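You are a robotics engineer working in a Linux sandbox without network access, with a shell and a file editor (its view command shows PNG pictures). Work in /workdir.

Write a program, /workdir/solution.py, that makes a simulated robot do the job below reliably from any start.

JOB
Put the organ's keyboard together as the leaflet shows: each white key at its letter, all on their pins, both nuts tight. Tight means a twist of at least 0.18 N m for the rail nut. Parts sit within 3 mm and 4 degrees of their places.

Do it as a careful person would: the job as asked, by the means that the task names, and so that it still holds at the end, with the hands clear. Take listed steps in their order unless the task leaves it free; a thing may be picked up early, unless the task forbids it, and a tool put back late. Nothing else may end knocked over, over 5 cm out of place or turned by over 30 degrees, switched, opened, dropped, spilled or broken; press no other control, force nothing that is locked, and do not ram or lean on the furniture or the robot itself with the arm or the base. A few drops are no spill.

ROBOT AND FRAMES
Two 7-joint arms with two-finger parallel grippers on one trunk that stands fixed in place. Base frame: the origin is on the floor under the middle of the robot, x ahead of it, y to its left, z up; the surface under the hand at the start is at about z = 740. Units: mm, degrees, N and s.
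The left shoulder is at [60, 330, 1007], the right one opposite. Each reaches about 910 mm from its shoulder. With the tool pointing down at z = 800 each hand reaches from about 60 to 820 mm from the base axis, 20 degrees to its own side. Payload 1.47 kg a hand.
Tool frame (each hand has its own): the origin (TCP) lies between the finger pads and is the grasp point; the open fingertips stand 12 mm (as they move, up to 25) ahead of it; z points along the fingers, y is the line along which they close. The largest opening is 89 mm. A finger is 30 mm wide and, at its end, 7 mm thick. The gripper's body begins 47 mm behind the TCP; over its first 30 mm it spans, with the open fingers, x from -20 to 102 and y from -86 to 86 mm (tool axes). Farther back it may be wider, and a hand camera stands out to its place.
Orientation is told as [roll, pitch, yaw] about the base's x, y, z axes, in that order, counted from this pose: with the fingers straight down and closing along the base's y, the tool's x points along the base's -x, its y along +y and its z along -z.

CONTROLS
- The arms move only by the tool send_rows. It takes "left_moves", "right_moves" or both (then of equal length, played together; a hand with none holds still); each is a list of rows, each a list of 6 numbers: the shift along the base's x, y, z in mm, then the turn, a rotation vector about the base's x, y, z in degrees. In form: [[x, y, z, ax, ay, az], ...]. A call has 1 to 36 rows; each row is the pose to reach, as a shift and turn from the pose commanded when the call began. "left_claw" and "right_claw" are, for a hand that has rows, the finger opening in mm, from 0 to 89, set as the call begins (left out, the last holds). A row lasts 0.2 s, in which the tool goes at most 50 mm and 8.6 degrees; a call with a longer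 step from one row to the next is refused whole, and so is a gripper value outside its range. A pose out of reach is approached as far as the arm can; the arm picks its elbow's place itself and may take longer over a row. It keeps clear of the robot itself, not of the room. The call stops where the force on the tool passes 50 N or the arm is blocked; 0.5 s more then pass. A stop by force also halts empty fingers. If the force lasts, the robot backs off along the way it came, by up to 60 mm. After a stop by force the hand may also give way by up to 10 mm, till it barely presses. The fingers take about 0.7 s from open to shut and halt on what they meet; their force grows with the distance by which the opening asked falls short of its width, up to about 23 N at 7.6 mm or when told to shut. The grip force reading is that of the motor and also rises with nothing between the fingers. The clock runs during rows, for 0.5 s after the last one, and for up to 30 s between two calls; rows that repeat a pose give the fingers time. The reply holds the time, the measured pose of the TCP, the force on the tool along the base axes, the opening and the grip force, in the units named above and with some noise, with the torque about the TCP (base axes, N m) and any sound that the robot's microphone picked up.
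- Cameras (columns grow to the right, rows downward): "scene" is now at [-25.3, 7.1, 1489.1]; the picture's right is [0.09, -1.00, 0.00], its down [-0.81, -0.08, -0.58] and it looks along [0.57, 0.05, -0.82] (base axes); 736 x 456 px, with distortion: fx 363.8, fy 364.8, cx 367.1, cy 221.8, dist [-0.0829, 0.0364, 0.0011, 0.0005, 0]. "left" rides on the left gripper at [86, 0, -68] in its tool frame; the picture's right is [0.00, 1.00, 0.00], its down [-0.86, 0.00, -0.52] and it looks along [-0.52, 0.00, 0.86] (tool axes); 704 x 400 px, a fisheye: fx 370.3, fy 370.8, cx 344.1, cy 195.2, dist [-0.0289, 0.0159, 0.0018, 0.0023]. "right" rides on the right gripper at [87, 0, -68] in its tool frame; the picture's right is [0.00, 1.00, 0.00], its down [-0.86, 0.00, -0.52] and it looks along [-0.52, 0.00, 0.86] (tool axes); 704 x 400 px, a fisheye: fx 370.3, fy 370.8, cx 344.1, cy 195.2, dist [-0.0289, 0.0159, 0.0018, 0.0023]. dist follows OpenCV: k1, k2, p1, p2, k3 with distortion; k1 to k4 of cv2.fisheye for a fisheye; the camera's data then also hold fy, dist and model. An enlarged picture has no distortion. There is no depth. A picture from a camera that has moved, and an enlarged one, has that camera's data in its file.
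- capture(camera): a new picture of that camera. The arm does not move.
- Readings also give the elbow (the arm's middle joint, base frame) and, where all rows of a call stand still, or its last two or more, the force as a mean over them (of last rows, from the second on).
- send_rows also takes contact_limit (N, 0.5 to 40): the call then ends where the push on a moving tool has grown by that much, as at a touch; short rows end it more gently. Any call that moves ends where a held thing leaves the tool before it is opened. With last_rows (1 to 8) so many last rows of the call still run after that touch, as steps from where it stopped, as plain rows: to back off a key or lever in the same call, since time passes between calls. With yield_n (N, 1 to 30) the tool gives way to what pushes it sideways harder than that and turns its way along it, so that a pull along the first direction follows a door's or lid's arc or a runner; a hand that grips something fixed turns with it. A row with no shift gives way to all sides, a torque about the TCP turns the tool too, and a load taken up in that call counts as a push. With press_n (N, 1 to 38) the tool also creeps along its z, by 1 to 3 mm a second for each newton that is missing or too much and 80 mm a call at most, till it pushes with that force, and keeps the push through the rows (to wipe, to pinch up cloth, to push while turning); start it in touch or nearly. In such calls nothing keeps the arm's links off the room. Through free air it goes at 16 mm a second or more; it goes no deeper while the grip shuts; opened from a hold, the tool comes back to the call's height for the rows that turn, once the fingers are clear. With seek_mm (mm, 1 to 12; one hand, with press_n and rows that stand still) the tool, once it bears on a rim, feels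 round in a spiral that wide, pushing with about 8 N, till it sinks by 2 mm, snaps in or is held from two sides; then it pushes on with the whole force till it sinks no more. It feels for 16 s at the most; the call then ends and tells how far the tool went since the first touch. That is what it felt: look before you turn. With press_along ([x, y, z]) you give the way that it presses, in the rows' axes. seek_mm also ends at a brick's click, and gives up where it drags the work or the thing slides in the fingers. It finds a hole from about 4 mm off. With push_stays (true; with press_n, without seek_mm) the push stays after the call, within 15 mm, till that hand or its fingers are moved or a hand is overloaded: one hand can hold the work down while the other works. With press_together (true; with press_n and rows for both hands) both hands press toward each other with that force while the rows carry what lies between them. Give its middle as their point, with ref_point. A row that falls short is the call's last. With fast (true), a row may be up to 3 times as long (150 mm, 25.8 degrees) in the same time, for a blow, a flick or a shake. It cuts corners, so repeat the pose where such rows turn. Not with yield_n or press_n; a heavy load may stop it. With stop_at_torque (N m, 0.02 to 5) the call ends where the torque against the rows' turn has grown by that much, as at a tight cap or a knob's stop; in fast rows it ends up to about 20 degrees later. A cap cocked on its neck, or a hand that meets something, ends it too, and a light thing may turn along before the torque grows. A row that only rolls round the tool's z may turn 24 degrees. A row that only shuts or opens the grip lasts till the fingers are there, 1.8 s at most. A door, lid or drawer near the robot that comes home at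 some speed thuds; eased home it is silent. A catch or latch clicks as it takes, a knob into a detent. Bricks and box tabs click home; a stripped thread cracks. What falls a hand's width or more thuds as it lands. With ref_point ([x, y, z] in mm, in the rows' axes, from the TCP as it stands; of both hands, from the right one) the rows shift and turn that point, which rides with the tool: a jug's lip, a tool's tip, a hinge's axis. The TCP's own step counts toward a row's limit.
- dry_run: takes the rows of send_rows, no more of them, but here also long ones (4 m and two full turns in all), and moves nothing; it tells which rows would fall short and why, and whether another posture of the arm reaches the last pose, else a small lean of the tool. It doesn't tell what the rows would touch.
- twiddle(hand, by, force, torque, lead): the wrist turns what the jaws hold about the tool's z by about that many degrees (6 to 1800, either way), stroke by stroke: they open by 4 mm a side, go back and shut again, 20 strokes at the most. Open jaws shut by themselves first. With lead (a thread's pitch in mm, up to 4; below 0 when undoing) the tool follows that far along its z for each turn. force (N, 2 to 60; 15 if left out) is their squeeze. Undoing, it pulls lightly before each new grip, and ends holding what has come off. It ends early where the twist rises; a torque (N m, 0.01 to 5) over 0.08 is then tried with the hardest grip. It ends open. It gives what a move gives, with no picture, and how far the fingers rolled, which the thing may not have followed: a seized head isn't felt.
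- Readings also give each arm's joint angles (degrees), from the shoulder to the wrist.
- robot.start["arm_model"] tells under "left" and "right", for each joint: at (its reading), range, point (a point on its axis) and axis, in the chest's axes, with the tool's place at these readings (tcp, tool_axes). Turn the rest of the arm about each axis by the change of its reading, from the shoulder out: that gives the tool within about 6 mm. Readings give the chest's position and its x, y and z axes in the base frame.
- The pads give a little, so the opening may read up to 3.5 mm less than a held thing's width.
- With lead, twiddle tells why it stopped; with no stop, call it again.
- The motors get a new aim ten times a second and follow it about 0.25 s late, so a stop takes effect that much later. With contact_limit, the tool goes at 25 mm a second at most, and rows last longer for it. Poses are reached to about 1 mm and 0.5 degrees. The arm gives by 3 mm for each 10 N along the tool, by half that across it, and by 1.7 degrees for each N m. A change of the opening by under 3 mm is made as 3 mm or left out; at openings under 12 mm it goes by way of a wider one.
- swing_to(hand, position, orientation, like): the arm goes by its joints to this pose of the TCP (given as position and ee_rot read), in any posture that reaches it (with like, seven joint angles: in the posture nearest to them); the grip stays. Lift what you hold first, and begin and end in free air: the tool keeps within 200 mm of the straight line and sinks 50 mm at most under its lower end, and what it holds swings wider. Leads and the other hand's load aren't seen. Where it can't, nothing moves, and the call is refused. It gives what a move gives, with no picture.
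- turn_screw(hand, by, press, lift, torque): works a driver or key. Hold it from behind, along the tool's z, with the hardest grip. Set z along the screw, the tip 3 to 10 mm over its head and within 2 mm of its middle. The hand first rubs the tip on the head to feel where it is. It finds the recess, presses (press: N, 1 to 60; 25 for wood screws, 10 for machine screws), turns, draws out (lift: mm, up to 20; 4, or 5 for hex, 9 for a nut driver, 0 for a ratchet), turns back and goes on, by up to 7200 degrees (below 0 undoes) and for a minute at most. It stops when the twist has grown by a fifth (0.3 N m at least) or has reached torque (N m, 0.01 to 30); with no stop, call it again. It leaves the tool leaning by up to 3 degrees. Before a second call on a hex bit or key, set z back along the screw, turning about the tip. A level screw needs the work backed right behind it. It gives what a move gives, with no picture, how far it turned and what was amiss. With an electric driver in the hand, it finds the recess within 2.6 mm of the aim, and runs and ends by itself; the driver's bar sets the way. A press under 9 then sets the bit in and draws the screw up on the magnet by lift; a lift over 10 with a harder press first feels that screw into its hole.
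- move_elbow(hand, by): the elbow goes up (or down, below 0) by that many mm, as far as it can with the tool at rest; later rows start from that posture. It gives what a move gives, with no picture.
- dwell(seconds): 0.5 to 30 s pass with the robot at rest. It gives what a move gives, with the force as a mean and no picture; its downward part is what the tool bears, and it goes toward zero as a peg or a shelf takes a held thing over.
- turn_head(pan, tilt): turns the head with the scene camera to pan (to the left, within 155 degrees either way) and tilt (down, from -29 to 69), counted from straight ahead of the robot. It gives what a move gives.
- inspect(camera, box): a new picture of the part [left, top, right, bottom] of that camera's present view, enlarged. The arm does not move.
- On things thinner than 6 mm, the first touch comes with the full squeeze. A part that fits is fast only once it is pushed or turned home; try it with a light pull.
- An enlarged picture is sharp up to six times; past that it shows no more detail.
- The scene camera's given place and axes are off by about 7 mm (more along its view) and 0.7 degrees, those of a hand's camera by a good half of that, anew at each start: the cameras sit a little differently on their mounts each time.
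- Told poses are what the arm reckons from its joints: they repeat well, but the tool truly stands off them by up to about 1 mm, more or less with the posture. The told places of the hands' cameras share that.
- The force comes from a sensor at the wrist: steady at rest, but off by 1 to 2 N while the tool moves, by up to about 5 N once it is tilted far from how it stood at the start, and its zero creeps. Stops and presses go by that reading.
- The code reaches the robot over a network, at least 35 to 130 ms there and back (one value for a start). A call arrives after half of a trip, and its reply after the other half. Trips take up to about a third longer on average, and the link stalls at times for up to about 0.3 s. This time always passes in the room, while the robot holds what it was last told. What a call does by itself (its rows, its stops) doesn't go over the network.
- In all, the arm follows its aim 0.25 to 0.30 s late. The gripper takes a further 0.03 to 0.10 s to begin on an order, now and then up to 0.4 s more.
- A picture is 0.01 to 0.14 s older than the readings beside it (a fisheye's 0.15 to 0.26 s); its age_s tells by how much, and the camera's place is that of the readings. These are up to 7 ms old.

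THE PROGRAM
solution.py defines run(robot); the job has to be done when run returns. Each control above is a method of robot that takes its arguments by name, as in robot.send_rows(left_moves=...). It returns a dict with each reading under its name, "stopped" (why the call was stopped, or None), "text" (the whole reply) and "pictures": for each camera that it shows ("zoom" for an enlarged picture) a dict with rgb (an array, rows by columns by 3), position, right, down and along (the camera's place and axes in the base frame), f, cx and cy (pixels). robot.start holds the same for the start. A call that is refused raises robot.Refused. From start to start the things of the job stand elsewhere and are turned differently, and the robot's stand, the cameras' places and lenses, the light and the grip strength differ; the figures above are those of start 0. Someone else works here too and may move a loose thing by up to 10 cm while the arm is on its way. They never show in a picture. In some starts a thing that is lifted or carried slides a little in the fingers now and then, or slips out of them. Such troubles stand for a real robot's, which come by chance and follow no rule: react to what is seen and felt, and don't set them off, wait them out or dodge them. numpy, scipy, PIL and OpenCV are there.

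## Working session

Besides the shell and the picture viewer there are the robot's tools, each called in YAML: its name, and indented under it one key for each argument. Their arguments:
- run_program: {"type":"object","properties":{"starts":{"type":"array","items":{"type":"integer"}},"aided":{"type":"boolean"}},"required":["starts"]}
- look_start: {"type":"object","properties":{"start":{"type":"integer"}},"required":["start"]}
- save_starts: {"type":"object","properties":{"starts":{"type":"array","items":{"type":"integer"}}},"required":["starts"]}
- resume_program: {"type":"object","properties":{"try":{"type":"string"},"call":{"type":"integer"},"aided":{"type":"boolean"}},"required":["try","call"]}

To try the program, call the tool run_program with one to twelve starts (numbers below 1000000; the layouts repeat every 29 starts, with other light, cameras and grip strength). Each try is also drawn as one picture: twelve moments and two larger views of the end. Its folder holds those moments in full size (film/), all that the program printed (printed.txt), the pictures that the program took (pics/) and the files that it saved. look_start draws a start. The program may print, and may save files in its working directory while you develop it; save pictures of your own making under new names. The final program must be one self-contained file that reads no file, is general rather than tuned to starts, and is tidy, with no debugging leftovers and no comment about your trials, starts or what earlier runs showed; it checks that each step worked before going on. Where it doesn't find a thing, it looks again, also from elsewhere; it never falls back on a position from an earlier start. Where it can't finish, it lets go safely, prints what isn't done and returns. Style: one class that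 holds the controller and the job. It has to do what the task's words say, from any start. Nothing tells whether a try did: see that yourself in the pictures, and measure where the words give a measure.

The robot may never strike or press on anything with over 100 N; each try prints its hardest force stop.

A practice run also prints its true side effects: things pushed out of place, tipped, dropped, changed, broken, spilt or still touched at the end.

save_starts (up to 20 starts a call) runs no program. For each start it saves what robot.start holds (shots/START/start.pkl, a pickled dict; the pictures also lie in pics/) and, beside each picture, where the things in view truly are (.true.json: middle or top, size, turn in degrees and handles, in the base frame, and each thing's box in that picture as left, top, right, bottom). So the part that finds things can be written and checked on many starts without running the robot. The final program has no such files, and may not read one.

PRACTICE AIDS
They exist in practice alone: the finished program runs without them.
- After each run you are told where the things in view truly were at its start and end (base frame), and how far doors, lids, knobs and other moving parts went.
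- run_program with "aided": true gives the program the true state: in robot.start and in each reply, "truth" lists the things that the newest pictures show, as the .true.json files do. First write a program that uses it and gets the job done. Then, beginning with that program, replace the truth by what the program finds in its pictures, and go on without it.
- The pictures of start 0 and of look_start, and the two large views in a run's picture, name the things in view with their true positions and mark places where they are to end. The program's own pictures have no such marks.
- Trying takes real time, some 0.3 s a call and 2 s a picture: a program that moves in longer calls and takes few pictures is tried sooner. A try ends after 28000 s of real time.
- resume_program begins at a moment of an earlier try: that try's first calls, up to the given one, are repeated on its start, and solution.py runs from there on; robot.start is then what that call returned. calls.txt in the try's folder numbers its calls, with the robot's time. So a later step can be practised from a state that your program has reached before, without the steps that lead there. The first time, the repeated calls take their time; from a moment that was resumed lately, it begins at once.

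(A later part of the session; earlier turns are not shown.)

```bash
cd /workdir; sed -n 1,320p src/f_job.py
```

```text
# ---------------------------------------------------------------- the controller and the job

class KeyboardAssembler:
    TIGHT = 0.3

    def __init__(self, robot):
        self.robot = robot
        self.reading = robot.start
        self.lenses = robot.start['pictures']
        self.aim = {hand: self.tool(hand) for hand in SHOULDERS}
        self.opening = {hand: 89 for hand in SHOULDERS}
        self.mount = {camera: np.eye(4) for camera in ('scene', *SHOULDERS)}
        self.table = self.bed = self.leaflet = self.held = None
        self.clutter = np.zeros((0, 3))
        self.loose, self.fitted = [], []
        self.open_seats = seats_in_order()

    # ---- moving

    def tool(self, hand):
        turn = Rotation.from_euler('xyz', self.reading[f'{hand}_ee_rot'], degrees=True)
        return frame(self.reading[f'{hand}_position'], turn.as_rotvec(degrees=True)) @ DOWN

    def joints(self, hand):
        return self.reading[f'{hand}_joint angles']

    def width(self, hand):
        return self.reading[f'{hand}_gripper_width']

    def send(self, hand, poses, opening=None, **options):
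        """Plays poses as rows; returns why the robot stopped, or None."""
        if opening is not None:
            self.opening[hand] = opening
            options[f'{hand}_claw'] = float(opening)
        for first in range(0, len(poses), 36):
            batch = poses[first:first + 36]
            rows = [step_between(self.aim[hand], pose).tolist() for pose in batch]
            self.reading = self.robot.send_rows(**{f'{hand}_moves': rows}, **options)
            options.pop(f'{hand}_claw', None)
            distance, angle = apart(self.tool(hand), batch[-1])
            astray = self.reading['stopped'] or distance > 3 or angle > 1.5
            self.aim[hand] = self.tool(hand) if astray else batch[-1]
            if self.reading['stopped']:
                break
        return self.reading['stopped']

    def move(self, hand, poses, opening=None):
        """A move through free air, which has to arrive."""
        stopped = self.send(hand, poses + poses[-1:], opening)
        self.check_held()
        distance, angle = apart(self.tool(hand), poses[-1])
        if stopped or distance > 5 or angle > 3:
            raise Trouble(f'the {hand} hand did not arrive: {stopped or "it fell short"}')

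    def straight(self, hand, target, opening=None, stride=40):
        self.move(hand, glide(hand, self.aim[hand], target, stride), opening)

    def lower(self, hand, target, limit):
        """Goes down to a pose until something pushes back; returns the height left over."""
        self.send(hand, glide(hand, self.aim[hand], target, 2.5) + [target], contact_limit=limit)
        return self.tool(hand)[2, 3] - target[2, 3]

    def set_fingers(self, hand, opening):
        self.send(hand, [self.aim[hand]], opening)
        return self.width(hand)

    def travel(self, hand, target, opening=None):
        """Goes to a pose by a way that keeps the hand and its load clear of everything known."""
        for other in SHOULDERS:
            if other != hand:
                self.park(other)
        self.raise_elbow(hand)
        if abs(self.joints(hand)[2]) > 60:
            self.park(hand)
        start, room = self.aim[hand], self.room()
        fingers = gripper(round(max(opening or 0, self.width(hand))))

        def clearance(tool):
            free = gap(fingers, tool, room)
            if self.held:
                free = min(free, gap(KINDS[self.held.name].shape, tool @ inverse(self.held.grip), room))
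            return min(free, MOST_STRETCH + 1 - stretch_of(hand, tool))

        wanted, best = min(8, clearance(start), clearance(target)) - 0.5, None
        for level, pull in itertools.product((0, 105, 130, 170, 240, 320), (0, 70, 160, 260)):
            ends = [raised(pose, max(0, TABLE + level - pose[2, 3])) for pose in (start, target)]
            pulled = [shifted(pose, (-np.clip(pose[0, 3] - 330, 0, pull), 0, 0)) for pose in ends]
            stops = [start, ends[0], *pulled, ends[1], target]
            legs = [(a, b) for a, b in zip(stops, stops[1:]) if max(apart(a, b)) > 0.01]
            if any(abs(twist_of(hand, b)) > 168 for _, b in legs):
                continue
            free = wanted
            for pose in itertools.chain.from_iterable(glide(hand, a, b, 14) for a, b in legs):
                free = min(free, clearance(pose))
                if best and free <= best[0]:
                    break
            if best is None or free > best[0]:
                best = free, legs
            if free >= wanted:
                break
        if best is None or best[0] < min(wanted, 0.5):
            raise Trouble(f'the {hand} hand has no free way')
        poses = [pose for a, b in best[1] for pose in glide(hand, a, b, 30 if self.held else 45) + [b]]
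        self.move(hand, poses or [target], opening)

    def raise_elbow(self, hand):
        """An elbow that has drifted sideways would wind up the shoulder on the next long move."""
        if abs(self.joints(hand)[2]) > 18:
            self.reading = self.robot.move_elbow(hand=hand, by=150)

    def park(self, hand):
        """Takes a hand up and out of the head camera's view, and sets its arm in the plainest posture."""
        rest = tool_pose(hand, SHOULDERS[hand] + (200, 0, 230), DOWN[:3, 2], 0)
        if apart(self.aim[hand], rest)[0] < 10:
            return
        if self.aim[hand][2, 3] < TABLE + 200:
            self.send(hand, glide(hand, self.aim[hand], raised(self.aim[hand], max(0, TABLE + 115 - self.aim[hand][2, 3]))))
            back = shifted(self.aim[hand], (-np.clip(self.aim[hand][0, 3] - 450, 0, 150), 0, 60))
            self.send(hand, glide(hand, self.aim[hand], back))
            self.raise_elbow(hand)
        twist = twist_of(hand, self.aim[hand])
        twist += 360 * round((self.joints(hand)[6] * (-1 if hand == 'left' else 1) - twist) / 360)
        self.send(hand, glide(hand, self.aim[hand], rest, 45, twist), None if self.held else 30)
        if abs(self.joints(hand)[2]) > 10 or apart(self.tool(hand), rest)[0] > 5:
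            turn = Rotation.from_matrix((rest @ DOWN)[:3, :3]).as_euler('xyz', degrees=True)
            self.reading = self.robot.swing_to(hand=hand, position=rest[:3, 3].tolist(), orientation=turn.tolist(),
                                               like=[0, -40, 0, 105, 0, 115, 0])
            self.aim[hand] = self.tool(hand)

    def settle(self, hand, place):
        """Brings the held part to a place as exactly as the joints' friction lets it."""
        target = place @ self.held.grip
        aim = target
        for _ in range(5):
            self.straight(hand, aim)
            error = misplaced(self.held.name, self.tool(hand) @ inverse(self.held.grip), place)
            if abs(error[:, :2]).max() < 0.45 and abs(error[:, 2]).max() < 1.2:
                return
            step = 0.7 * step_between(self.tool(hand), target)
            aim = frame(aim[:3, 3] + step[:3], step[3:]) @ frame(-aim[:3, 3]) @ aim

    # ---- what is known of the room

    def room(self, without=None):
        """Points on everything in the way, each with the margin to keep from it."""
        clouds = [(carry(self.leaflet, LEAFLET.cloud), 4), (self.clutter, 8), (carry(self.bed, BED.cloud), 0.5)]
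        clouds += [(carry(part.pose, KINDS[part.name].shape.cloud), 0.5)
                   for part in self.fitted + self.loose if part is not without]
        return Record(points=np.concatenate([np.c_[cloud, np.full(len(cloud), margin)] for cloud, margin in clouds]),
                      walls=(self.table[0] - 20, self.table[1] + 20))

    def blockers(self, without=None):
        """All that can hide something in a picture."""
        things = [(gripper(round(self.width(hand))), self.tool(hand)) for hand in SHOULDERS]
        things += [(shape, pose) for shape, pose in ((BED, self.bed), (LEAFLET, self.leaflet)) if shape is not without]
        return things + solids_of(part for part in self.fitted + self.loose if part is not without)

    # ---- looking

    def picture(self, camera, box):
        view = make_view(self.robot.inspect(camera=camera, box=[float(side) for side in box])['pictures']['zoom'])
        view.pose = (view.pose if camera == 'scene' else self.tool(camera) @ HAND_CAMERA) @ self.mount[camera]
        return view

    def overview(self, pan, tilt):
        """The table from the head camera, stitched from enlarged pictures."""
        for hand in SHOULDERS:
            self.park(hand)
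        self.reading = self.robot.turn_head(pan=pan, tilt=tilt)
        boxes = [(0, 0, 736, 456)] + [(x, y, x + 246, y + 152) for y in (75, 210) for x in (10, 245, 480)]
        return stitch([self.picture('scene', box) for box in boxes], 1100)

    def close_up(self, hand, points):
        """A hand camera's picture that holds as much of the points as it can."""
        lens = self.lenses[hand]
        local = carry(inverse(self.tool(hand) @ HAND_CAMERA), points)
        slopes = (local[:, :2] / np.maximum(local[:, 2:], 10)).clip(-1.2, 1.2)
        middle = ((slopes.min(0) + slopes.max(0)) / 2).clip(-0.5, 0.5)
        half = np.clip(np.ptp(slopes, axis=0).max() * 0.55, 0.4, 0.95)
        rays = middle + [(-half, 0), (half, 0), (0, 0)]
        radius = np.linalg.norm(rays, axis=1, keepdims=True) + 1e-9
        pixels = lens['f'] * np.arctan(radius) * rays / radius + (lens['cx'], lens['cy'])
        row = np.clip((pixels[:, 1].min() + pixels[:, 1].max()) / 2, 8, 392)
        return self.picture(hand, (max(pixels[0, 0], 0), row - 8, min(pixels[1, 0], 704), row + 8))

    def get_bearings(self):
        """Finds table, organ and leaflet, calibrates the three cameras on the organ, and finds the parts."""
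        for pan, tilt in ((0, 53), (12, 47), (-12, 47)):
            view = self.overview(pan, tilt)
            try:
                seen = self.bed = find_bed(view)
                self.table, self.leaflet = find_table(view), find_leaflet(view, seen)
                break
            except Trouble as trouble:
                print(f'{trouble}; looking again')
        else:
            raise Trouble('organ and leaflet were not found')
        self.bed = flat(*seen[:2, 3], TABLE, yaw_of(seen))
        beds = [self.calibrate(hand) for hand in SHOULDERS]
        self.bed = flat(*np.mean(beds, axis=0))
        self.mount['scene'] = inverse(view.pose) @ self.bed @ inverse(seen) @ view.pose
        view.pose = view.pose @ self.mount['scene']
        self.table, self.leaflet = find_table(view), find_leaflet(view, self.bed)
        self.park('right')
        self.take_stock(view)

    def calibrate(self, hand):
        """Finds how a hand's camera sits from views all round the organ; returns the organ's x, y, z and yaw."""
        sightings, guess = [], self.bed
        for twist, height in ((-135, 150), (-45, 150), (45, 150), (135, 150), (90, 190), (0, 190), (-90, 190)):
            if len(sightings) >= 4:
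                break
            tool = tool_pose(hand, carry(self.bed, (-85, 0, height)), DOWN[:3, 2], twist) @ frame((30, 0, 0))
            while stretch_of(hand, tool) > 625 or gap(gripper(89), tool, self.room()) < 20:
                tool = tool_pose(hand, tool[:3, 3] + 10 * unit(SHOULDERS[hand] - tool[:3, 3]), DOWN[:3, 2], twist)
            self.travel(hand, tool, 89)
            view, blockers = self.close_up(hand, carry(guess, BED.corners)), self.blockers(BED)
            pose = search([view], BED, guess, blockers, (around(28, 2), around(28, 2), around(12, 4), STILL, STILL, around(1.5, 1.5)))
            found = fit([view], BED, pose, blockers, (10, 10, 10, 2, 2, 2), (10, 8, 6, 4, 3, 2, 2))
            if found.support > 0.45:
                sightings.append((view.pose, inverse(view.pose) @ found.pose))
        if len(sightings) < 3:
            raise Trouble(f'the {hand} camera does not make out the organ')

        def misfit(x):
            errors = [step_between(camera @ frame(x[:3], x[3:6]) @ seen, flat(*x[6:])) / (0.6, 0.6, 0.6, 0.15, 0.15, 0.15)
                      for camera, seen in sightings]
            return np.concatenate([*errors, x[:6] / (8, 8, 8, 1, 1, 1), [(x[8] - TABLE) / 0.3]])

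        x = optimize.least_squares(misfit, np.r_[np.zeros(6), self.bed[:3, 3], yaw_of(self.bed)], loss='soft_l1').x
        self.mount[hand] = frame(x[:3], x[3:6])
        return x[6:]

    def take_stock(self, view):
        self.loose = []
        wanted = [seat.name for seat in self.open_seats]
        self.loose, self.clutter = find_parts(view, wanted, self.blockers(), self.table)

    def search_for(self, name):
        """Looks over the table afresh, from several head poses if need be, until a part of this kind shows."""
        for pan, tilt in ((0, 53), (20, 50), (-20, 50)):
            self.take_stock(self.overview(pan, tilt))
            if any(part.name == name for part in self.loose):
                return
        raise Trouble(f'no {name} part is in sight')

    def sight(self, hand, part):
        """Measures a loose part with the hand camera above it, and makes sure of its kind."""
        view = self.close_up(hand, carry(part.pose, KINDS[part.name].shape.corners * 1.1))
        names = [seat.name for seat in self.open_seats if seat.name in WHITE_KEYS]
        reach = (9, 9, 15 if part.name == 'nut' else 3)
        found = match(view, names if part.name in names else [part.name], middle_of(part.name, part.pose),
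                      self.blockers(part), reach)[0]
        if found.support < 0.5:
            self.loose = [other for other in self.loose if other is not part]
            raise Trouble(f'the {part.name} part is no longer where it was seen')
        for other in self.loose:
            if other.name == found.name != part.name:
                other.name = part.name
                break
        part.name, part.pose = found.name, found.pose

    def bed_in(self, view, blockers):
        """The organ's pose as this very picture shows it, so that the arm's and the camera's errors cancel."""
        pose = search([view], BED, self.bed, blockers, (around(3, 0.6), around(3, 0.6), around(2, 1), STILL, STILL, STILL))
        return fit([view], BED, pose, blockers, (1.5, 1.5, 1.5, 0.2, 0.2, 0.2), (5, 4, 3, 2, 2), self.bed).pose

    def measure_held(self, hand, view):
        """Finds how the part lies in the fingers; it may have slid along them or tipped between them."""
        shape, tool = KINDS[self.held.name].shape, self.tool(hand)
        blockers, expected = self.blockers()[:2], tool @ inverse(self.held.grip)
        fits = []
        for reach, rise, tip in ((2, 2, 2), (8, 5, 8), (24, 9, 21)):
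            offsets = (around(reach, 1 + reach / 40), around(0.6, 0.6), around(rise, 1 + rise / 20),
                       STILL, around(tip, 1 + tip / 40), STILL)
            pose = search([view], shape, expected, blockers, offsets)
            fits.append(fit([view], shape, pose, blockers, (2, 0.7, 1, 0.5, 1.5, 0.5), (5, 4, 3, 2, 2)))
            fits[-1].support -= reach / 300
            if fits[-1].support > 0.65:
                break
        found = max(fits, key=lambda each: each.support)
        if found.support < 0.45:
            raise Trouble(f'the {self.held.name} part does not lie in the fingers as it should')
        self.held.grip = inverse(found.pose) @ tool

    def check_held(self):
        if self.held and self.width(self.held.hand) < KINDS[self.held.name].width - 4.5:
            name, self.held = self.held.name, None
            raise Trouble(f'the {name} part slipped out of the fingers')

    # ---- planning

    def approach(self, hand, part, grip, room, skew=0):
        """The tool pose and the opening to take a part with a grip, or None if that cannot be done."""
        kind, pivot = KINDS[part.name], flat(grip.hold)
        tool = part.pose @ pivot @ flat(yaw=skew) @ inverse(pivot) @ grip.pose
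        if not (reaches(hand, tool) and reaches(hand, raised(tool, LOOK_HEIGHT))):
            return None
        if gap(gripper(LOOK_OPENING), raised(tool, LOOK_HEIGHT), room) < 4:
            return None
        for spare in (9, 5) if skew == 0 else (25, 35, 45, 55):
            opening = round(kind.width + spare)
            if gap(gripper(opening), tool, room) > 1:
                return Record(hand=hand, part=part, grip=grip, tool=tool, opening=opening, skew=skew,
                              cost=grip.cost + 8 * (spare == 5) + abs(skew) + self.strain(hand, tool))
        return None

    @staticmethod
    def strain(hand, tool):
        return max(0, abs(twist_of(hand, tool)) - 135) / 3 + max(0, stretch_of(hand, tool) - 610) / 3

    def release_height(self, hand, name, grip, place, entry, room, spare):
        """How far above its place a part must be let go for the fingers to stay clear, or None."""
        tool, fingers = place @ grip, gripper(round(KINDS[name].width + 4.5))
        if reaches(hand, tool, spare) and reaches(hand, raised(tool, entry + 20), spare):
            for height in span(0, 18 if name == 'strip' else 13, 1):
                if gap(fingers, raised(tool, height), room) > 0.6:
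                    return height
```

```bash
cd /workdir; sed -n 320,602p src/f_job.py
```

```text
                    return height
        return None

    def deliveries(self, seat):
        """For each hand and steady grip, the cheapest way to put a part on a seat with it."""
        room, ways = self.room(), []
        for hand, grip in itertools.product(SHOULDERS, grips_for(seat.name)):
            if abs(grip.pitch) > 25 or grip.cost > 38:
                continue
            options = []
            for pose in seat.poses:
                height = self.release_height(hand, seat.name, grip.pose, self.bed @ pose, seat.entry, room, 10)
                if height is not None:
                    cost = height + self.strain(hand, self.bed @ pose @ grip.pose)
                    options.append(Record(hand=hand, grip=grip, pose=pose, cost=cost))
            ways += sorted(options, key=lambda way: way.cost)[:1]
        return sorted(ways, key=lambda way: way.cost + way.grip.cost)

    def direct_plan(self, part, ways, room):
        """The cheapest way to take a part such that it can go straight to its seat, or None."""
        best = None
        for way in ways:
            if best and way.cost + way.grip.cost >= best.cost:
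                break
            plan = self.approach(way.hand, part, way.grip, room)
            if plan:
                plan.cost, plan.seat_pose = plan.cost + way.cost, way.pose
                best = plan if best is None or plan.cost < best.cost else best
        return best

    def free_places(self, name, near, room):
        """Poses on the bare table in front of the robot, the nearest first."""
        shape = KINDS[name].shape
        spots = sorted(itertools.product(span(340, 620, 40), around(360, 40)),
                       key=lambda spot: np.hypot(*(spot - near[:2, 3])))
        for (x, y), yaw in itertools.product(spots, STILL if name == 'nut' else range(0, 360, 30)):
            place = flat(x, y, TABLE, yaw) @ frame(-shape.middle * (1, 1, 0))
            footprint = carry(place, shape.cloud)[:, :2]
            near_by = room.points[np.hypot(*(room.points[:, :2] - (x, y)).T) < shape.size[0] / 2 + 40]
            local = carry(inverse(place), near_by[:, :3])
            if footprint[:, 0].min() > self.table[0][0] + 40 and not (
                    abs(local - shape.middle)[:, :2] < shape.size[:2] / 2 + 25).all(1).any():
                yield from (place @ flat(yaw=turn) for turn in (range(0, 360, 30) if name == 'nut' else STILL))

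    def resting_place(self, hand, name, grip, ways, room):
        """A free place to put a part down with this grip, from which it can go straight to its seat."""
        for place in self.free_places(name, flat(470, SHOULDERS[hand][1] / 3), room):
            tool = place @ grip
            if (reaches(hand, raised(tool, LOOK_HEIGHT)) and reaches(hand, tool) and self.strain(hand, tool) == 0
                    and gap(gripper(round(KINDS[name].width + 12)), raised(tool, 5), room) > 4):
                plan = self.direct_plan(Record(name=name, pose=place), ways, room)
                if plan and plan.cost < ways[0].cost + ways[0].grip.cost + 12:
                    return place
        return None

    def fetch_plan(self, part, room):
        """The cheapest way to take a part at all; a skew grip turns it on the table as the fingers close."""
        shape, others, best = KINDS[part.name].shape, self.room(without=part), None
        for grip, skew, hand in itertools.product(grips_for(part.name), (0, 15, -15, 30, -30, 45, -45), SHOULDERS):
            if best and grip.cost + abs(skew) >= best.cost or skew and part.name == 'nut':
                continue
            plan, pivot = self.approach(hand, part, grip, room, skew), flat(grip.hold)
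            if plan and (best is None or plan.cost < best.cost) and all(
                    gap(shape, raised(part.pose @ pivot @ flat(yaw=turn) @ inverse(pivot), 3), others) > 2
                    for turn in np.linspace(0, skew, abs(skew) // 5 + 1)[1:]):
                best, best.seat_pose = plan, None
        return best

    def plan(self, parts, ways):
        room = self.room()
        plans = [plan for part in parts if (plan := self.direct_plan(part, ways, room))]
        plans = plans or [plan for part in parts if (plan := self.fetch_plan(part, room))]
        if not plans:
            raise Trouble(f'no hand can get at the {parts[0].name} part')
        return min(plans, key=lambda plan: plan.cost)

    # ---- handling one part

    def pick_up(self, seat, ways):
        """Finds a part for a seat, takes it and lifts it clear; returns the plan it followed."""
        if not any(part.name == seat.name for part in self.loose):
            self.search_for(seat.name)
        plan = self.plan([part for part in self.loose if part.name == seat.name], ways)
        part, looked = plan.part, None
        while looked != plan.hand:
            looked = plan.hand
            self.travel(looked, raised(plan.tool, LOOK_HEIGHT), LOOK_OPENING)
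            self.sight(looked, part)
            if part.name != seat.name:
                raise Trouble(f'the key taken for {seat.name} is {part.name}')
            same_hand = self.direct_plan(part, [way for way in ways if way.hand == looked], self.room())
            plan = same_hand or self.plan([part], ways)
        hand, kind = plan.hand, KINDS[part.name]
        self.travel(hand, raised(plan.tool, 40), plan.opening)
        self.loose = [other for other in self.loose if other is not part]
        if self.lower(hand, plan.tool, 5) > 2.5:
            raise Trouble(f'a finger landed on something by the {part.name} part')
        width = self.set_fingers(hand, 0)
        if not -3.5 < width - kind.width < 2.5:
            self.set_fingers(hand, plan.opening)
            raise Trouble(f'the fingers closed to {width} mm, not on the {part.name} part')
        self.held = Record(name=part.name, hand=hand, grip=plan.grip.pose)
        self.straight(hand, raised(self.aim[hand], 42), stride=10)
        self.measure_held(hand, self.close_up(hand, self.held_corners()))
        return plan

    def held_corners(self):
        return carry(self.tool(self.held.hand) @ inverse(self.held.grip), KINDS[self.held.name].shape.corners)

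    def let_go(self, hand, rise):
        """Opens the fingers a little and draws them up; returns the part as it was left."""
        part = Record(name=self.held.name, pose=self.tool(hand) @ inverse(self.held.grip))
        self.held = None
        self.set_fingers(hand, self.width(hand) + 4.5)
        self.straight(hand, raised(self.aim[hand], rise), stride=12)
        return part

    def put_down(self, ways):
        """Lays the held part on a free spot of the table."""
        hand, name = self.held.hand, self.held.name
        place = self.resting_place(hand, name, self.held.grip, ways, self.room())
        if place is None:
            raise Trouble(f'there is no room to put the {name} part down')
        self.travel(hand, raised(place, 42) @ self.held.grip)
        self.lower(hand, raised(place, -2) @ self.held.grip, 2.5)
        part = self.let_go(hand, 45)
        part.pose = flat(*part.pose[:2, 3], TABLE, yaw_of(part.pose))
        self.loose.append(part)

    def put_on(self, seat, pose):
        """Lines the held part up with its seat by eye, lets it down and lets go."""
        hand, name = self.held.hand, self.held.name
        hover = self.bed @ raised(pose, seat.entry + 14)
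        for _ in range(3):
            self.travel(hand, hover @ self.held.grip)
            view = self.close_up(hand, np.r_[self.held_corners(), carry(self.bed, BED.corners)])
            self.measure_held(hand, view)
            in_hand = self.tool(hand) @ inverse(self.held.grip)
            height = self.release_height(hand, name, self.held.grip, self.bed @ pose, seat.entry, self.room(), 0)
            if height is None:
                raise Trouble(f'the {name} part has slid too far in the fingers')
            if abs(misplaced(name, in_hand, hover)).max() < 4:
                break
        else:
            raise Trouble(f'the {name} part keeps sliding in the fingers')
        bed = self.bed_in(view, self.blockers(BED) + [(KINDS[name].shape, in_hand)])
        self.settle(hand, bed @ shifted(pose, (0, seat.bias, seat.entry)))
        left_over = self.lower(hand, raised(self.aim[hand], height - seat.entry), 3)
        if left_over + height > seat.entry - 14 + 4 * (name == 'nut'):
            self.straight(hand, raised(self.aim[hand], 14), stride=8)
            raise Trouble(f'the {seat.label} did not slide down')
        self.let_go(hand, 50)

    def find_on_seat(self, hand, name, pose):
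        """Looks at a part that was let go over a seat; returns where it lies in the bed's frame, or None."""
        self.set_fingers(hand, LOOK_OPENING)
        shape = KINDS[name].shape
        view = self.close_up(hand, np.r_[carry(self.bed @ pose, shape.corners), carry(self.bed, BED.corners)])
        bed = self.bed_in(view, self.blockers(BED) + [(shape, self.bed @ pose)])
        blockers = [(solid, bed @ inverse(self.bed) @ place) for solid, place in self.blockers()]
        start = search([view], shape, bed @ pose, blockers, (around(1, 0.5), around(1, 0.5), STILL, STILL, STILL, STILL))
        fits = [fit([view], shape, start, blockers, (1, 1, 1, 1, 0.7, 0.5), (4, 3, 2, 2))]
        start = search([view], shape, bed @ pose, blockers,
                       (around(3, 1), around(3, 1), span(0, 24, 1.5), STILL, around(10, 1.25), around(1.5, 1.5)))
        fits.append(fit([view], shape, start, blockers, (2, 2, 2, 4, 2, 2), (4, 3, 2, 2)))
        found = fits[1] if fits[1].support > fits[0].support + 0.05 else fits[0]
        return inverse(bed) @ found.pose if found.support > 0.4 else None

    def fill(self, seat):
        """One attempt to get a part onto a seat; True if it sits there."""
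        ways = self.deliveries(seat)
        if not ways:
            raise Trouble(f'no hand can reach the seat of the {seat.label}')
        plan = self.pick_up(seat, ways)
        if plan.seat_pose is None:
            self.put_down(ways)
            return False
        self.put_on(seat, plan.seat_pose)
        found = self.find_on_seat(plan.hand, seat.name, plan.seat_pose)
        if found is None:
            raise Trouble(f'the {seat.label} is not on its seat')
        if np.linalg.norm(misplaced(seat.name, found, plan.seat_pose), axis=1).max() > 2.5:
            self.loose.append(Record(name=seat.name, pose=self.bed @ found))
            raise Trouble(f'the {seat.label} does not sit right')
        part = Record(name=seat.name, pose=self.bed @ plan.seat_pose)
        self.fitted.append(part)
        if seat.name == 'nut':
            self.tighten(part)
        return True

    # ---- the nuts

    def stroke_plan(self, nut):
        """The hand, grip and sweep for turning a nut in strokes; the tool leans if the stud is far off."""
        room, best = self.room(without=nut), None
        for sweep, grip, hand in itertools.product((120, 90, 60), grips_for('nut'), SHOULDERS):
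            cost = grip.cost + (120 - sweep) / 3
            if best and cost >= best.cost or abs(grip.pitch) > 25:
                continue
            tools = [raised(nut.pose, rise) @ flat(yaw=-turn) @ grip.pose for turn in span(0, sweep, 15) for rise in (0, -7)]
            twists = [twist_of(hand, tool) for tool in tools]
            cost += max(self.strain(hand, tool) for tool in tools) + abs(np.mean(twists)) / 50
            if (np.ptp(twists) < 180 and (best is None or cost < best.cost) and reaches(hand, raised(tools[0], 40))
                    and all(reaches(hand, tool) and gap(gripper(NUT_OPENING), tool, room) > 0.5 for tool in tools)):
                best = Record(hand=hand, grip=grip.pose, sweep=sweep, cost=cost)
        if best is None:
            raise Trouble('no hand can turn the nut')
        return best

    def load_on(self, hand, point):
        """The force on the tool, and the torque about the upright through a point."""
        force = np.array(self.reading[f'{hand}_force'])
        lever = (self.tool(hand)[:3, 3] - point) / 1000
        return np.r_[force, self.reading[f'{hand}_moment'][2] + np.cross(lever, force)[2]]

    def tighten(self, nut):
        """Runs a nut down in strokes until it resists with the twist wanted."""
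        plan = self.stroke_plan(nut)
        hand = plan.hand
        self.travel(hand, raised(nut.pose @ plan.grip, 40), NUT_OPENING)
        view = self.close_up(hand, carry(self.bed, BED.corners))
        place = self.bed_in(view, self.blockers(BED)) @ inverse(self.bed) @ nut.pose
        lowest = place[2, 3] - (nut.pose[2, 3] - TABLE - RAIL_TOP)
        if self.lower(hand, place @ plan.grip, 5) > 2.5:
            raise Trouble('a finger landed on something by the nut')
        for _ in range(10 * 360 // plan.sweep):
            idle = self.load_on(hand, place[:3, 3])
            if abs(self.set_fingers(hand, 0) - KINDS['nut'].width) > 3.5:
                raise Trouble('the fingers did not close on the nut')
            shut = self.load_on(hand, place[:3, 3]) - idle
            sink = min(plan.sweep / 360, max(0, place[2, 3] - lowest))
            turn = [raised(place, -sink * u) @ flat(yaw=-plan.sweep * u) @ plan.grip for u in span(0, 1, 6 / plan.sweep)]
            stopped = self.send(hand, turn[1:], stop_at_torque=self.TIGHT)
            load = self.load_on(hand, place[:3, 3]) - idle
            self.set_fingers(hand, NUT_OPENING)
            if load[3] > self.TIGHT * 0.8:
                break
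            place = raised(place, -sink)
            turned = np.clip(-yaw_of(self.tool(hand) @ inverse(place @ plan.grip)), 1, plan.sweep)
            self.move(hand, [place @ flat(yaw=-angle) @ plan.grip for angle in span(0, turned, 8)[-2::-1]])
        else:
            raise Trouble('the nut does not get tight')
        self.straight(hand, raised(self.aim[hand], 45))
        nut.pose = place

    # ---- the job

    def recover(self):
        """After a mishap: backs off, lays down what is held, and takes stock afresh."""
        if self.held:
            hand = self.held.hand
            self.straight(hand, raised(self.aim[hand], max(0, TABLE + 105 - self.aim[hand][2, 3])), stride=12)
            self.put_down(self.deliveries(self.open_seats[0]))
        self.take_stock(self.overview(0, 53))

    def complete(self, seat):
        mishap = False
        for _ in range(6):
            try:
                if mishap:
                    self.recover()
                mishap = False
                if self.fill(seat):
                    return
            except (Trouble, self.robot.Refused) as trouble:
                print(f'{seat.label}: {trouble}')
                mishap = True
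        raise Trouble(f'the {seat.label} could not be fitted')

    def run(self):
        try:
            self.get_bearings()
            while self.open_seats:
                self.complete(self.open_seats[0])
                self.open_seats.pop(0)
        except (Trouble, self.robot.Refused) as trouble:
            print(f'Giving up: {trouble}. Not done: {", ".join(seat.label for seat in self.open_seats)}.')
        for hand in SHOULDERS:
            self.park(hand)


def run(robot):
    KeyboardAssembler(robot).run()
```

```bash
cd /workdir; cat dev/tail.py dev/build.py dev/x_scan.py dev/s2.py dev/s4.py dev/replay.py dev/viz.py dev/brief.py
```

```text
# ======== development harness ========
import pickle, time, base64, zlib, traceback
np.set_printoptions(precision=2, suppress=True, linewidth=200)
DEV = Record(calls=0, n=0, t0=time.time(), job=None, fits=[], views={})
_fit = fit
def fit(view, shape, pose, blockers, *a, **k):
    r = _fit(view, shape, pose, blockers, *a, **k)
    if getattr(view, 'tag', None): DEV.fits.append((view, shape, r, blockers))
    return r
def _name(shape):
    return 'bed' if shape is BED else next((n for n, k in KINDS.items() if k.shape is shape), '?')
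def _flush():
    if not DEV.fits: return
    view = DEV.fits[0][0]; best = {}
    for v, s, r, b in DEV.fits:
        k = s is BED
        if k not in best or r.support > best[k][1].support: best[k] = (s, r, b)
    print('   fit', view.tag, ' '.join(f'{_name(s)}:{r.support:.2f}' + (f'/{r.seen}' if any(r is x[1] for x in best.values()) else '') for v, s, r, b in DEV.fits))
    im = np.ascontiguousarray((255 * (view.rgb / 255) ** .75).astype(np.uint8)[..., ::-1])
    for k, (s, r, b) in best.items():
        for u in project(view, carry(r.pose, visible_edges(view, s, r.pose, b)[0])): cv2.circle(im, (int(u[0] + .5), int(u[1] + .5)), 1, (255, 255, 0) if k else (0, 255, 0), -1)
    cv2.imwrite(f'fit_{view.tag}.jpg', im, [cv2.IMWRITE_JPEG_QUALITY, 88]); DEV.fits = []
class Spy:
    def __init__(s, robot): s.r = robot; s.start = robot.start; s.Refused = robot.Refused
    def __getattr__(s, name):
        def call(**k):
            _flush(); DEV.calls += 1
            r = getattr(s.r, name)(**k)
            if r.get('stopped') and 'as much as was asked' not in r['stopped']: print('   STOP', DEV.calls, r['t'], r['stopped'][:90], r['left_position'], r['right_position'])
            if name in ('move_elbow', 'swing_to'): print('   ', name, DEV.calls, _j(DEV.job, k['hand']), '->', np.round(r[k['hand'] + '_joint angles']).astype(int).tolist(), np.round(np.subtract(r[k['hand'] + '_position'], DEV.job.reading[k['hand'] + '_position']), 1))
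            if r.get('sound'): print('   SOUND', DEV.calls, r['sound'])
            for line in r.get('text', '').split('\n'):
                if any(w in line for w in ('thud', 'crack', 'click', 'hear')): print('   HEARD', DEV.calls, line[:120])
            return r
        return call
def _state(job): return {k: v for k, v in job.__dict__.items() if k != 'robot'}
def _wrap(name, show):
    old = getattr(KeyboardAssembler, name)
    def new(self, *a, **k):
        t = time.time(); r = old(self, *a, **k); _flush()
        text = show(self, r, *a, **k)
        if text is not None: print(f'[{DEV.calls} t={self.reading["t"]:.0f} real={time.time() - DEV.t0:.0f}] {name}: {text}')
        return r
    setattr(KeyboardAssembler, name, new)
def _tag(self, view, hand, points):
    view.tag = f'{DEV.calls:04d}'
    pickle.dump(dict(state=_light(self), hand=hand, f=view.f, centre=view.centre, pose=view.pose), open(f'view_{view.tag}.pkl', 'wb'))
def _light(self):
    s = _state(self); s['reading'] = {k: v for k, v in s['reading'].items() if k not in ('pictures', 'truth', 'arm_model')}
    s['lenses'] = {c: {k: v for k, v in p.items() if k != 'rgb'} for c, p in s['lenses'].items()}
    return s
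def _j(self, h): return np.round(self.reading[h + '_joint angles']).astype(int).tolist()
_wrap('close_up', _tag)
_wrap('calibrate', lambda s, r, h: f'{h} bed {r} mount {s.mount[h][:3, 3]} {turn_of(s.mount[h])}')
_wrap('take_stock', lambda s, r, v: ' '.join(f'{p.name}{middle_of(p.name, p.pose)[:2, 3].round().astype(int).tolist()}{p.support:.2f}' for p in s.loose) + f' clutter {len(s.clutter)}')
_wrap('pick_up', lambda s, p, *a: f'{p.part.name} {p.hand} hold {p.grip.hold} pitch {p.grip.pitch} skew {p.skew} twist {twist_of(p.hand, p.tool):.0f} direct {p.seat_pose is not None} width {s.reading[p.hand + "_gripper_width"]} slid {step_between(inverse(p.grip.pose), inverse(s.held.grip))} {_j(s, p.hand)}')
_wrap('settle', lambda s, r, h, place: f'{misplaced(s.held.name, s.tool(h) @ inverse(s.held.grip), place).ravel()} {_j(s, h)}')
_wrap('lower', lambda s, r, h, t, l: f'left {r:.1f} F {s.reading[h + "_force"]} stop {bool(s.reading["stopped"])}' if s.held or s.reading['stopped'] else None)
_wrap('bed_in', lambda s, r, *a: f'{step_between(s.bed, r)}')
_wrap('find_on_seat', lambda s, r, h, n, p: f'{n} {None if r is None else misplaced(n, r, p).ravel()}')
_old_stock = KeyboardAssembler.take_stock
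def _stock(self, view):
    cv2.imwrite(f'survey_{DEV.calls:04d}.png', view.rgb.astype(np.uint8)[..., ::-1])
    pickle.dump(dict(state=_light(self), f=view.f, centre=view.centre, pose=view.pose), open(f'survey_{DEV.calls:04d}.pkl', 'wb'))
    return _old_stock(self, view)
KeyboardAssembler.take_stock = _stock
_old_fill = KeyboardAssembler.fill
def _fill(self, seat):
    pickle.dump(_light(self), open(f'state_{DEV.calls:04d}.pkl', 'wb')); print(f'--- {seat.label} (call {DEV.calls})')
    return _old_fill(self, seat)
KeyboardAssembler.fill = _fill
def run(robot):
    import builtins; log = open('log.txt', 'w', buffering=1); global print
    print = lambda *a: builtins.print(*a, file=log)
    spy = Spy(robot)
    if RESUME is None: job = KeyboardAssembler(spy)
    else:
        job = KeyboardAssembler.__new__(KeyboardAssembler); job.__dict__.update(pickle.loads(zlib.decompress(base64.b64decode(RESUME)))); job.robot = spy
        DEV.calls = RESUME_CALL; job.get_bearings = lambda: None
    DEV.job = job
    try: (EXTRA or type(job).run)(job)
    except Exception: print(traceback.format_exc(limit=-4)); builtins.print(traceback.format_exc(limit=-1))
    finally: _flush()
EXTRA = None
"build.py final | dev [RUN CALL] [extra.py]"
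import sys,glob,base64,zlib
src=''.join(open(f).read() for f in sorted(glob.glob('/workdir/src/*.py')))
if sys.argv[1]=='dev':
    a=[x for x in sys.argv[2:] if not x.endswith('.py')]
    src+=open('/workdir/dev/tail.py').read()
    if a: src+=f"RESUME={base64.b64encode(zlib.compress(open(f'/workdir/runs/{a[0]}/state_{int(a[1]):04d}.pkl','rb').read()))!r}\nRESUME_CALL={int(a[1])}\n"
    else: src+='RESUME=None\n'
    for x in sys.argv[2:]:
        if x.endswith('.py'): src+=open(x).read()
open('/workdir/solution.py','w').write(src); compile(src,'solution.py','exec')
import random
def scan_views(job, centre):
    hand = min(SHOULDERS, key=lambda h: np.linalg.norm(SHOULDERS[h][:2] - centre[:2]))
    out = unit((centre - SHOULDERS[hand]) * (1, 1, 0)); side = np.cross((0, 0, 1), out)
    pointing = unit(out * np.tan(np.radians(25)) - (0, 0, 1))
    base = tool_pose(hand, centre + (0, 0, 200), pointing, 0)
    base = shifted(base, centre + (0, 0, 310) + 10 * out - (base @ HAND_CAMERA)[:3, 3])
    room = job.room()
    shifts = [45 * (a * out + b * side) for a, b in ((0, 0), (1, 0), (0, 1), (-1, 0), (0, -1))]
    while not all(reaches(hand, shifted(base, s)) and gap(gripper(89), shifted(base, s), room) > 15 for s in shifts):
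        base = shifted(base, -10 * out)
    views = []
    for s in shifts:
        job.travel(hand, shifted(base, s), 89)
        v = job.picture(hand, (75, 187, 613, 203)); v.tool = job.tool(hand); views.append(v)
    return hand, views
def EXTRA(job):
    job.get_bearings()
    rng = random.Random(int(job.bed[1, 3] * 10))
    count = rng.choice([2, 5, 8, 10]); print('FIT', count)
    for _ in range(count):
        try: job.complete(job.open_seats[0])
        except Trouble as e: print('SKIP', e)
        job.open_seats.pop(0)
    seats = [s for s in job.open_seats]; rng.shuffle(seats)
    seats = [s for s in seats if s.name != 'nut'][:5] + [s for s in seats if s.name == 'nut']
    for k, seat in enumerate(seats):
        try:
            if not any(p.name == seat.name for p in job.loose): continue
            room = job.room(); parts = [p for p in job.loose if p.name == seat.name]
            plans = [pl for p in parts if (pl := job.fetch_plan(p, room))]
            if not plans: continue
            plan = min(plans, key=lambda p: p.cost); job.plan = lambda *a: job.fetch_plan(plan.part, job.room()); job.direct_plan = lambda *a: None
            job.pick_up(seat, []); hand = job.held.hand
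            organ = k in (1, 4, 6)
            for _ in range(200):
                others = [p for p in job.loose if p.name != 'nut']
                if organ or not others: c = carry(job.bed, (rng.uniform(-160, -40), rng.uniform(-100, 100), 0)); z = 82
                else: c = middle_of((o := rng.choice(others)).name, o.pose)[:3, 3] + (rng.uniform(-35, 35), rng.uniform(-35, 35), 0); z = 45
                place = flat(c[0], c[1], TABLE + z, rng.uniform(0, 360)) @ frame(-KINDS[seat.name].shape.middle * (1, 1, 0))
                tool = place @ job.held.grip
                if reaches(hand, tool, 15) and reaches(hand, raised(tool, 60), 15) and gap(gripper(50), tool, job.room()) > 8 and gap(KINDS[seat.name].shape, place, job.room()) > 6: break
            job.travel(hand, tool); job.held = None
            job.set_fingers(hand, job.width(hand) + 12); job.straight(hand, raised(job.aim[hand], 60))
            hand, views = scan_views(job, np.r_[c[:2], TABLE])
            head = job.overview(0, 53)
            for v in views + [head]: v.rgb = v.rgb.astype(np.uint8)
            pickle.dump(dict(state={a: b for a, b in _light(job).items() if a not in ('plan', 'direct_plan')}, views=views, head=head, centre=np.r_[c[:2], TABLE], name=seat.name, hand=hand), open(f'scan_{k}.pkl', 'wb'))
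            job.clutter = np.r_[job.clutter, ring(carry(place, KINDS[seat.name].shape.cloud)[::5, :2], TABLE + z - 20)]
            print('SCAN', k, seat.name, c, organ)
        except Trouble as e:
            print('TROUBLE', e)
            if job.held: h = job.held.hand; job.held = None; job.set_fingers(h, 45)
_l0 = _light
def _light(self): return {a: b for a, b in _l0(self).items() if a not in ('plan', 'direct_plan')}
from viz import *
from scipy import ndimage
def loadscan(f):
    d=pickle.load(open(f,'rb')); job=S.KeyboardAssembler.__new__(S.KeyboardAssembler); job.__dict__.update(d['state'])
    for v in d['views']+[d['head']]: v.rgb=v.rgb.astype(np.float32)
    return d,job
def relief(views, centre, half=200):
    size=2*half
    levels=S.span(S.TABLE-3,S.TABLE+93,1.5)
    corners=np.array([(0,0),(size,0),(size,size),(0,size)],np.float32)
    logs=[]
    for v in views:
        logs.append(np.log(cv2.GaussianBlur(v.rgb,(0,0),0.8)+20))
    scores=[]
    for z in levels:
        total=energy=0
        world=S.ring(corners[:,::-1]-half+centre[:2],z)
        for v,im in zip(views,logs):
            H=cv2.getPerspectiveTransform(corners,S.project(v,world).astype(np.float32))
            w=cv2.warpPerspective(im,H,(size,size),flags=cv2.INTER_LINEAR|cv2.WARP_INVERSE_MAP,borderMode=cv2.BORDER_REPLICATE)
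            g=w-cv2.GaussianBlur(w,(0,0),2)
            total=total+g; energy=energy+g*g
        n=len(views)
        scores.append(cv2.blur((total**2).sum(2),(5,5))/n/(cv2.blur(energy.sum(2),(5,5))+n*3*0.012**2))
    scores=np.array(scores)
    return levels[scores.argmax(0)],scores.max(0)
if __name__=='__main__':
    ims=[]
    for f in sorted(glob.glob('/workdir/runs/022_*/scan_*.pkl')):
        d,job=loadscan(f); t=time.time()
        z,s=relief(d['views'],d['centre'])
        im=cv2.applyColorMap(((z-737)/75*255).clip(0,255).astype(np.uint8),cv2.COLORMAP_TURBO); im[s<0.7]=0
        im=np.ascontiguousarray(im[::-1,::-1]); cv2.putText(im,f[18:]+' '+d['name'],(5,15),0,.5,(255,255,255),1); ims.append(im)
    print(time.time()-t)
    mont(ims,5,'/workdir/tmp/m.png')
from s2 import loadscan
from viz import *
import os,itertools
ims=[]
files=sorted(glob.glob('/workdir/runs/022_*/scan_*.pkl'))
found={}
old=S.fit_anyhow
def fa(*a):
    r=old(*a); log.append((round(a[3]),round(float(r.support),2))); return r
S.fit_anyhow=fa
for f in files:
    log=[]
    d,job=loadscan(f); t=time.time(); run=f[14:].split('/')[0]; views=d['views'][1:]
    for v in views: v.hands=[(S.gripper(89),v.tool)]
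    h=d['head']; h.hands=(); lf=S.find_leaflet(h,job.bed)
    P=S.relief(views,d['centre']); parts=job.fitted+job.loose+found.setdefault(run,[]); known=[(S.BED,job.bed),(S.LEAFLET,lf)]+S.solids_of(parts)
    U=S.standing_out(P,np.concatenate([S.top_side(*k) for k in known])); t1=time.time()-t
    name=d['name']; shape=S.KINDS[name].shape
    rows=list(itertools.islice(S.rows_in(U),5)); n=len(rows)
    rows+=[r for p in S.odd_patches(views[0],known,job.table)[:4] for r in itertools.islice(S.rows_in(p),1)]
    b=S.find_stray(views,[name],rows,known)
    print(f[18:],name,len(U),[round(r[1]) for r in rows[:n]],[round(r[1]) for r in rows[n:]],log,b and (S.carry(b.pose,shape.middle).round(),b.pose[2,:3].round(1)),f'{t1:.0f}s {time.time()-t:.0f}s', 'leaflet',(lf-job.leaflet)[:3,3].round() if f.endswith('_0.pkl') else '')
    if b: found[run].append(b)
from viz import *
from PIL import Image
import json
def load(run,call):
    d=pickle.load(open(f'/workdir/runs/{run}/view_{call:04d}.pkl','rb'))
    job=S.KeyboardAssembler.__new__(S.KeyboardAssembler); job.__dict__.update(d['state'])
    best=None
    for f in sorted(glob.glob(f'/workdir/runs/{run}/pics/*.json')):
        j=json.load(open(f))
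        if abs(j['f']-d['f'])<1e-3*d['f']:
            v=S.from_axes(j['position'],j['right'],j['down'],j['along'])@job.mount[d['hand']]
            e=abs(v-d['pose']).max()
            if best is None or e<best[0]: best=(e,f)
    rgb=np.asarray(Image.open(best[1][:-5]+'.png').convert('RGB'),np.float32)
    return job,d['hand'],S.Record(rgb=rgb,f=d['f'],centre=d['centre'],pose=d['pose'])
def state(run,call):
    job=S.KeyboardAssembler.__new__(S.KeyboardAssembler); job.__dict__.update(pickle.load(open(f'/workdir/runs/{run}/state_{call:04d}.pkl','rb'))); return job
import sys,pickle,glob,time; sys.path[:0]=['/workdir','/workdir/dev']
import numpy as np, cv2
from mont import mont
np.set_printoptions(precision=2,suppress=True,linewidth=200)
def source(*parts):
    import types
    m=types.ModuleType('S'); exec(compile(''.join(open(f).read() for f in sorted(glob.glob('/workdir/src/*.py'))),'/workdir/tmp/all.py','exec'),m.__dict__)
    open('/workdir/tmp/all.py','w').write(''.join(open(f).read() for f in sorted(glob.glob('/workdir/src/*.py'))))
    return m
S=source()
def bgr(view,gamma=.75): return np.ascontiguousarray((255*(np.clip(view.rgb,0,255)/255)**gamma).astype(np.uint8)[...,::-1])
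def draw(im,view,shape,pose,blockers=(),col=(0,255,0),k=1,r=1):
    P,_=S.visible_edges(view,shape,pose,list(blockers))
    for u in S.project(view,S.carry(pose,P)): cv2.circle(im,tuple(np.rint((u+.5)*k-.5).astype(int).tolist()),r,col,-1) if r else im.__setitem__((int(u[1]*k+.5),int(u[0]*k+.5)),col)
def survey(run):
    import cam
    d=pickle.load(open(f'/workdir/runs/{run}/survey.pkl','rb')); w=d['wide']
    f=w['f']*.93; U,V=np.meshgrid(np.arange(736),np.arange(454))
    uv=cam.proj_c(w,np.stack([(U-367.5)/f,(V-226.5)/f,np.ones_like(U)],-1)).astype(np.float32)
    whole=dict(w,rgb=cv2.remap(w['rgb'],uv[...,0],uv[...,1],cv2.INTER_CUBIC),f=f,cx=367.5,cy=226.5)
    return S.stitch([S.make_view(p) for p in [whole]+d['tiles']],1100),d['truth']
RUNS=['012_start1','012_start16']+[f'013_start{s}' for s in (2,8,9,13,17,18)]
import sys,re
for run in sys.argv[1:]:
    print('=====',run); last=None; seat=None; shown=None; prev=None
    for l in open(f'/workdir/runs/{run}/log.txt'):
        l=l.rstrip()
        if l.startswith('---'): seat=l; continue
        if 'pick_up:' in l: last=re.sub(r' real=\d+| width.*?(?= slid)|\[[-\d, ]+\]$| +(?= )','',l); continue
        if l.startswith('[') or l.startswith('   fit') or 'move_elbow' in l or 'swing_to' in l or l.startswith('stroke') or 'torque grew' in l: continue
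        if l==prev: continue
        prev=l
        if last!=shown: print('  ',last); shown=last
        print(l[:170])
```

View /workdir/start0/pics/000_scene.png

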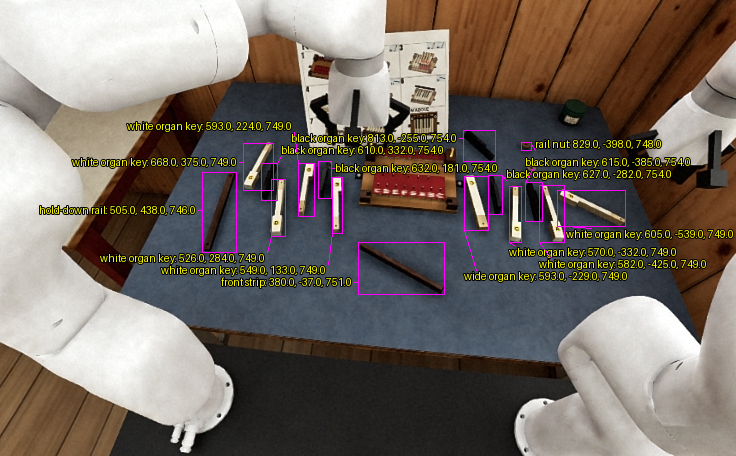

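```bash
cd /workdir; ls runs | tr '\n' ' '; echo; cat dev/x_exp.py; ls tmp | head -50; df -h /workdir | tail -1
```

```text
002_start1 003_start0 004_start0 005_start0 006_start0 007_start1 008_start0 009_start0 010_start0 011_start0 012_start1 012_start16 013_start13 013_start17 013_start18 013_start2 013_start8 013_start9 014_start0 015_start0 016_start0 017_start0 018_start0 019_start0 019_start3 020_start1 020_start16 020_start17 020_start2 020_start4 020_start5 021_start3 021_start7 022_start17 022_start3 022_start8 022_start9 
def EXTRA(job):
    job.get_bearings()
    seats=job.open_seats; strip_seat,rail_seat,nut_seat=seats[13],seats[14],seats[15]
    job.open_seats=seats[13:]
    ways=job.deliveries(strip_seat); plan=job.pick_up(strip_seat,ways); hand=plan.hand; pose=plan.seat_pose
    def measure():
        job.travel(hand, job.bed@raised(pose,47)@job.held.grip)
        view=job.close_up(hand, np.r_[job.held_corners(), carry(job.bed, BED.corners)]); job.measure_held(hand,view)
        in_hand=job.tool(hand)@inverse(job.held.grip)
        print('grip',step_between(plan.grip.pose,job.held.grip),'tool x',job.tool(hand)[:3,0])
        return job.bed_in(view, job.blockers(BED)+[(KINDS['strip'].shape,in_hand)])
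    for axis in (0,1):
        bed=measure()
        for d in (0,-.6,.6,-1.2,1.2,-1.8,1.8,-2.6,2.6):
            off=np.zeros(3); off[axis]=d
            job.settle(hand,bed@shifted(pose,off+(0,0,27)))
            err=misplaced('strip',job.tool(hand)@inverse(job.held.grip),bed@raised(pose,27))
            left=job.lower(hand,raised(job.aim[hand],-13),1.5)
            e2=misplaced('strip',job.tool(hand)@inverse(job.held.grip),bed@pose)
            print('PECK',axis,d,err[:,:2].ravel(),'->',e2.ravel(),job.reading[hand+'_force'],job.reading[hand+'_moment'])
            job.straight(hand,raised(job.aim[hand],13-left),stride=6)
    measure(); job.put_down(ways)
    job.open_seats=seats[14:]; job.complete(rail_seat); job.open_seats=seats[15:]
    old=KeyboardAssembler.tighten
    def tighten(self,nut):
        plan=self.stroke_plan(nut); hand=plan.hand
        self.travel(hand, raised(nut.pose @ plan.grip, 40), NUT_OPENING)
        view = self.close_up(hand, carry(self.bed, BED.corners))
        place = self.bed_in(view, self.blockers(BED)) @ inverse(self.bed) @ nut.pose
        self.lower(hand, place @ plan.grip, 5); hard=0
        for k in range(26):
            idle=self.load_on(hand,place[:3,3]); self.set_fingers(hand,0)
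            turn=[raised(place,-u/3)@flat(yaw=-plan.sweep*u)@plan.grip for u in span(0,1,6/plan.sweep)]
            if k*plan.sweep<1900: self.send(hand,turn[1:]); print('S',k,self.width(hand),self.load_on(hand,place[:3,3])-idle)
            else:
                row=[]
                for p in turn[1:]:
                    self.send(hand,[p]); row.append(f'{(self.load_on(hand,place[:3,3])-idle)[3]:.2f}/{self.width(hand)}')
                print('T',k,' '.join(row),self.reading[hand+'_grip_force']); hard+=float(row[-1].split('/')[0])>.15
            self.set_fingers(hand,NUT_OPENING)
            if hard>=3: break
            if k<19: place=raised(place,-1/3)
            self.move(hand,[place@flat(yaw=-a)@plan.grip for a in span(0,plan.sweep,8)[-2::-1]])
        self.straight(hand, raised(self.aim[hand], 45))
    KeyboardAssembler.tighten=tighten
    job.complete(nut_seat)
012_start1.png
012_start16.png
013_start13.png
013_start17.png
013_start18.png
013_start2.png
013_start8.png
013_start9.png
P.pkl
P1.pkl
Q.pkl
V.pkl
V2.pkl
a.png
all.py
m.png
m1.png
m2.png
pts_start17_scan_0.pkl.npy
pts_start17_scan_1.pkl.npy
pts_start17_scan_5.pkl.npy
pts_start3_scan_0.pkl.npy
pts_start3_scan_1.pkl.npy
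pts_start3_scan_2.pkl.npy
pts_start8_scan_0.pkl.npy
pts_start8_scan_1.pkl.npy
pts_start8_scan_2.pkl.npy
pts_start8_scan_3.pkl.npy
pts_start8_scan_5.pkl.npy
pts_start8_scan_6.pkl.npy
pts_start9_scan_0.pkl.npy
pts_start9_scan_1.pkl.npy
pts_start9_scan_3.pkl.npy
pts_start9_scan_4.pkl.npy
pts_start9_scan_5.pkl.npy
pts_start9_scan_6.pkl.npy
src_v1
t1.png
t16.png
/dev/vda        252G  4.1G   78G   5% /
```

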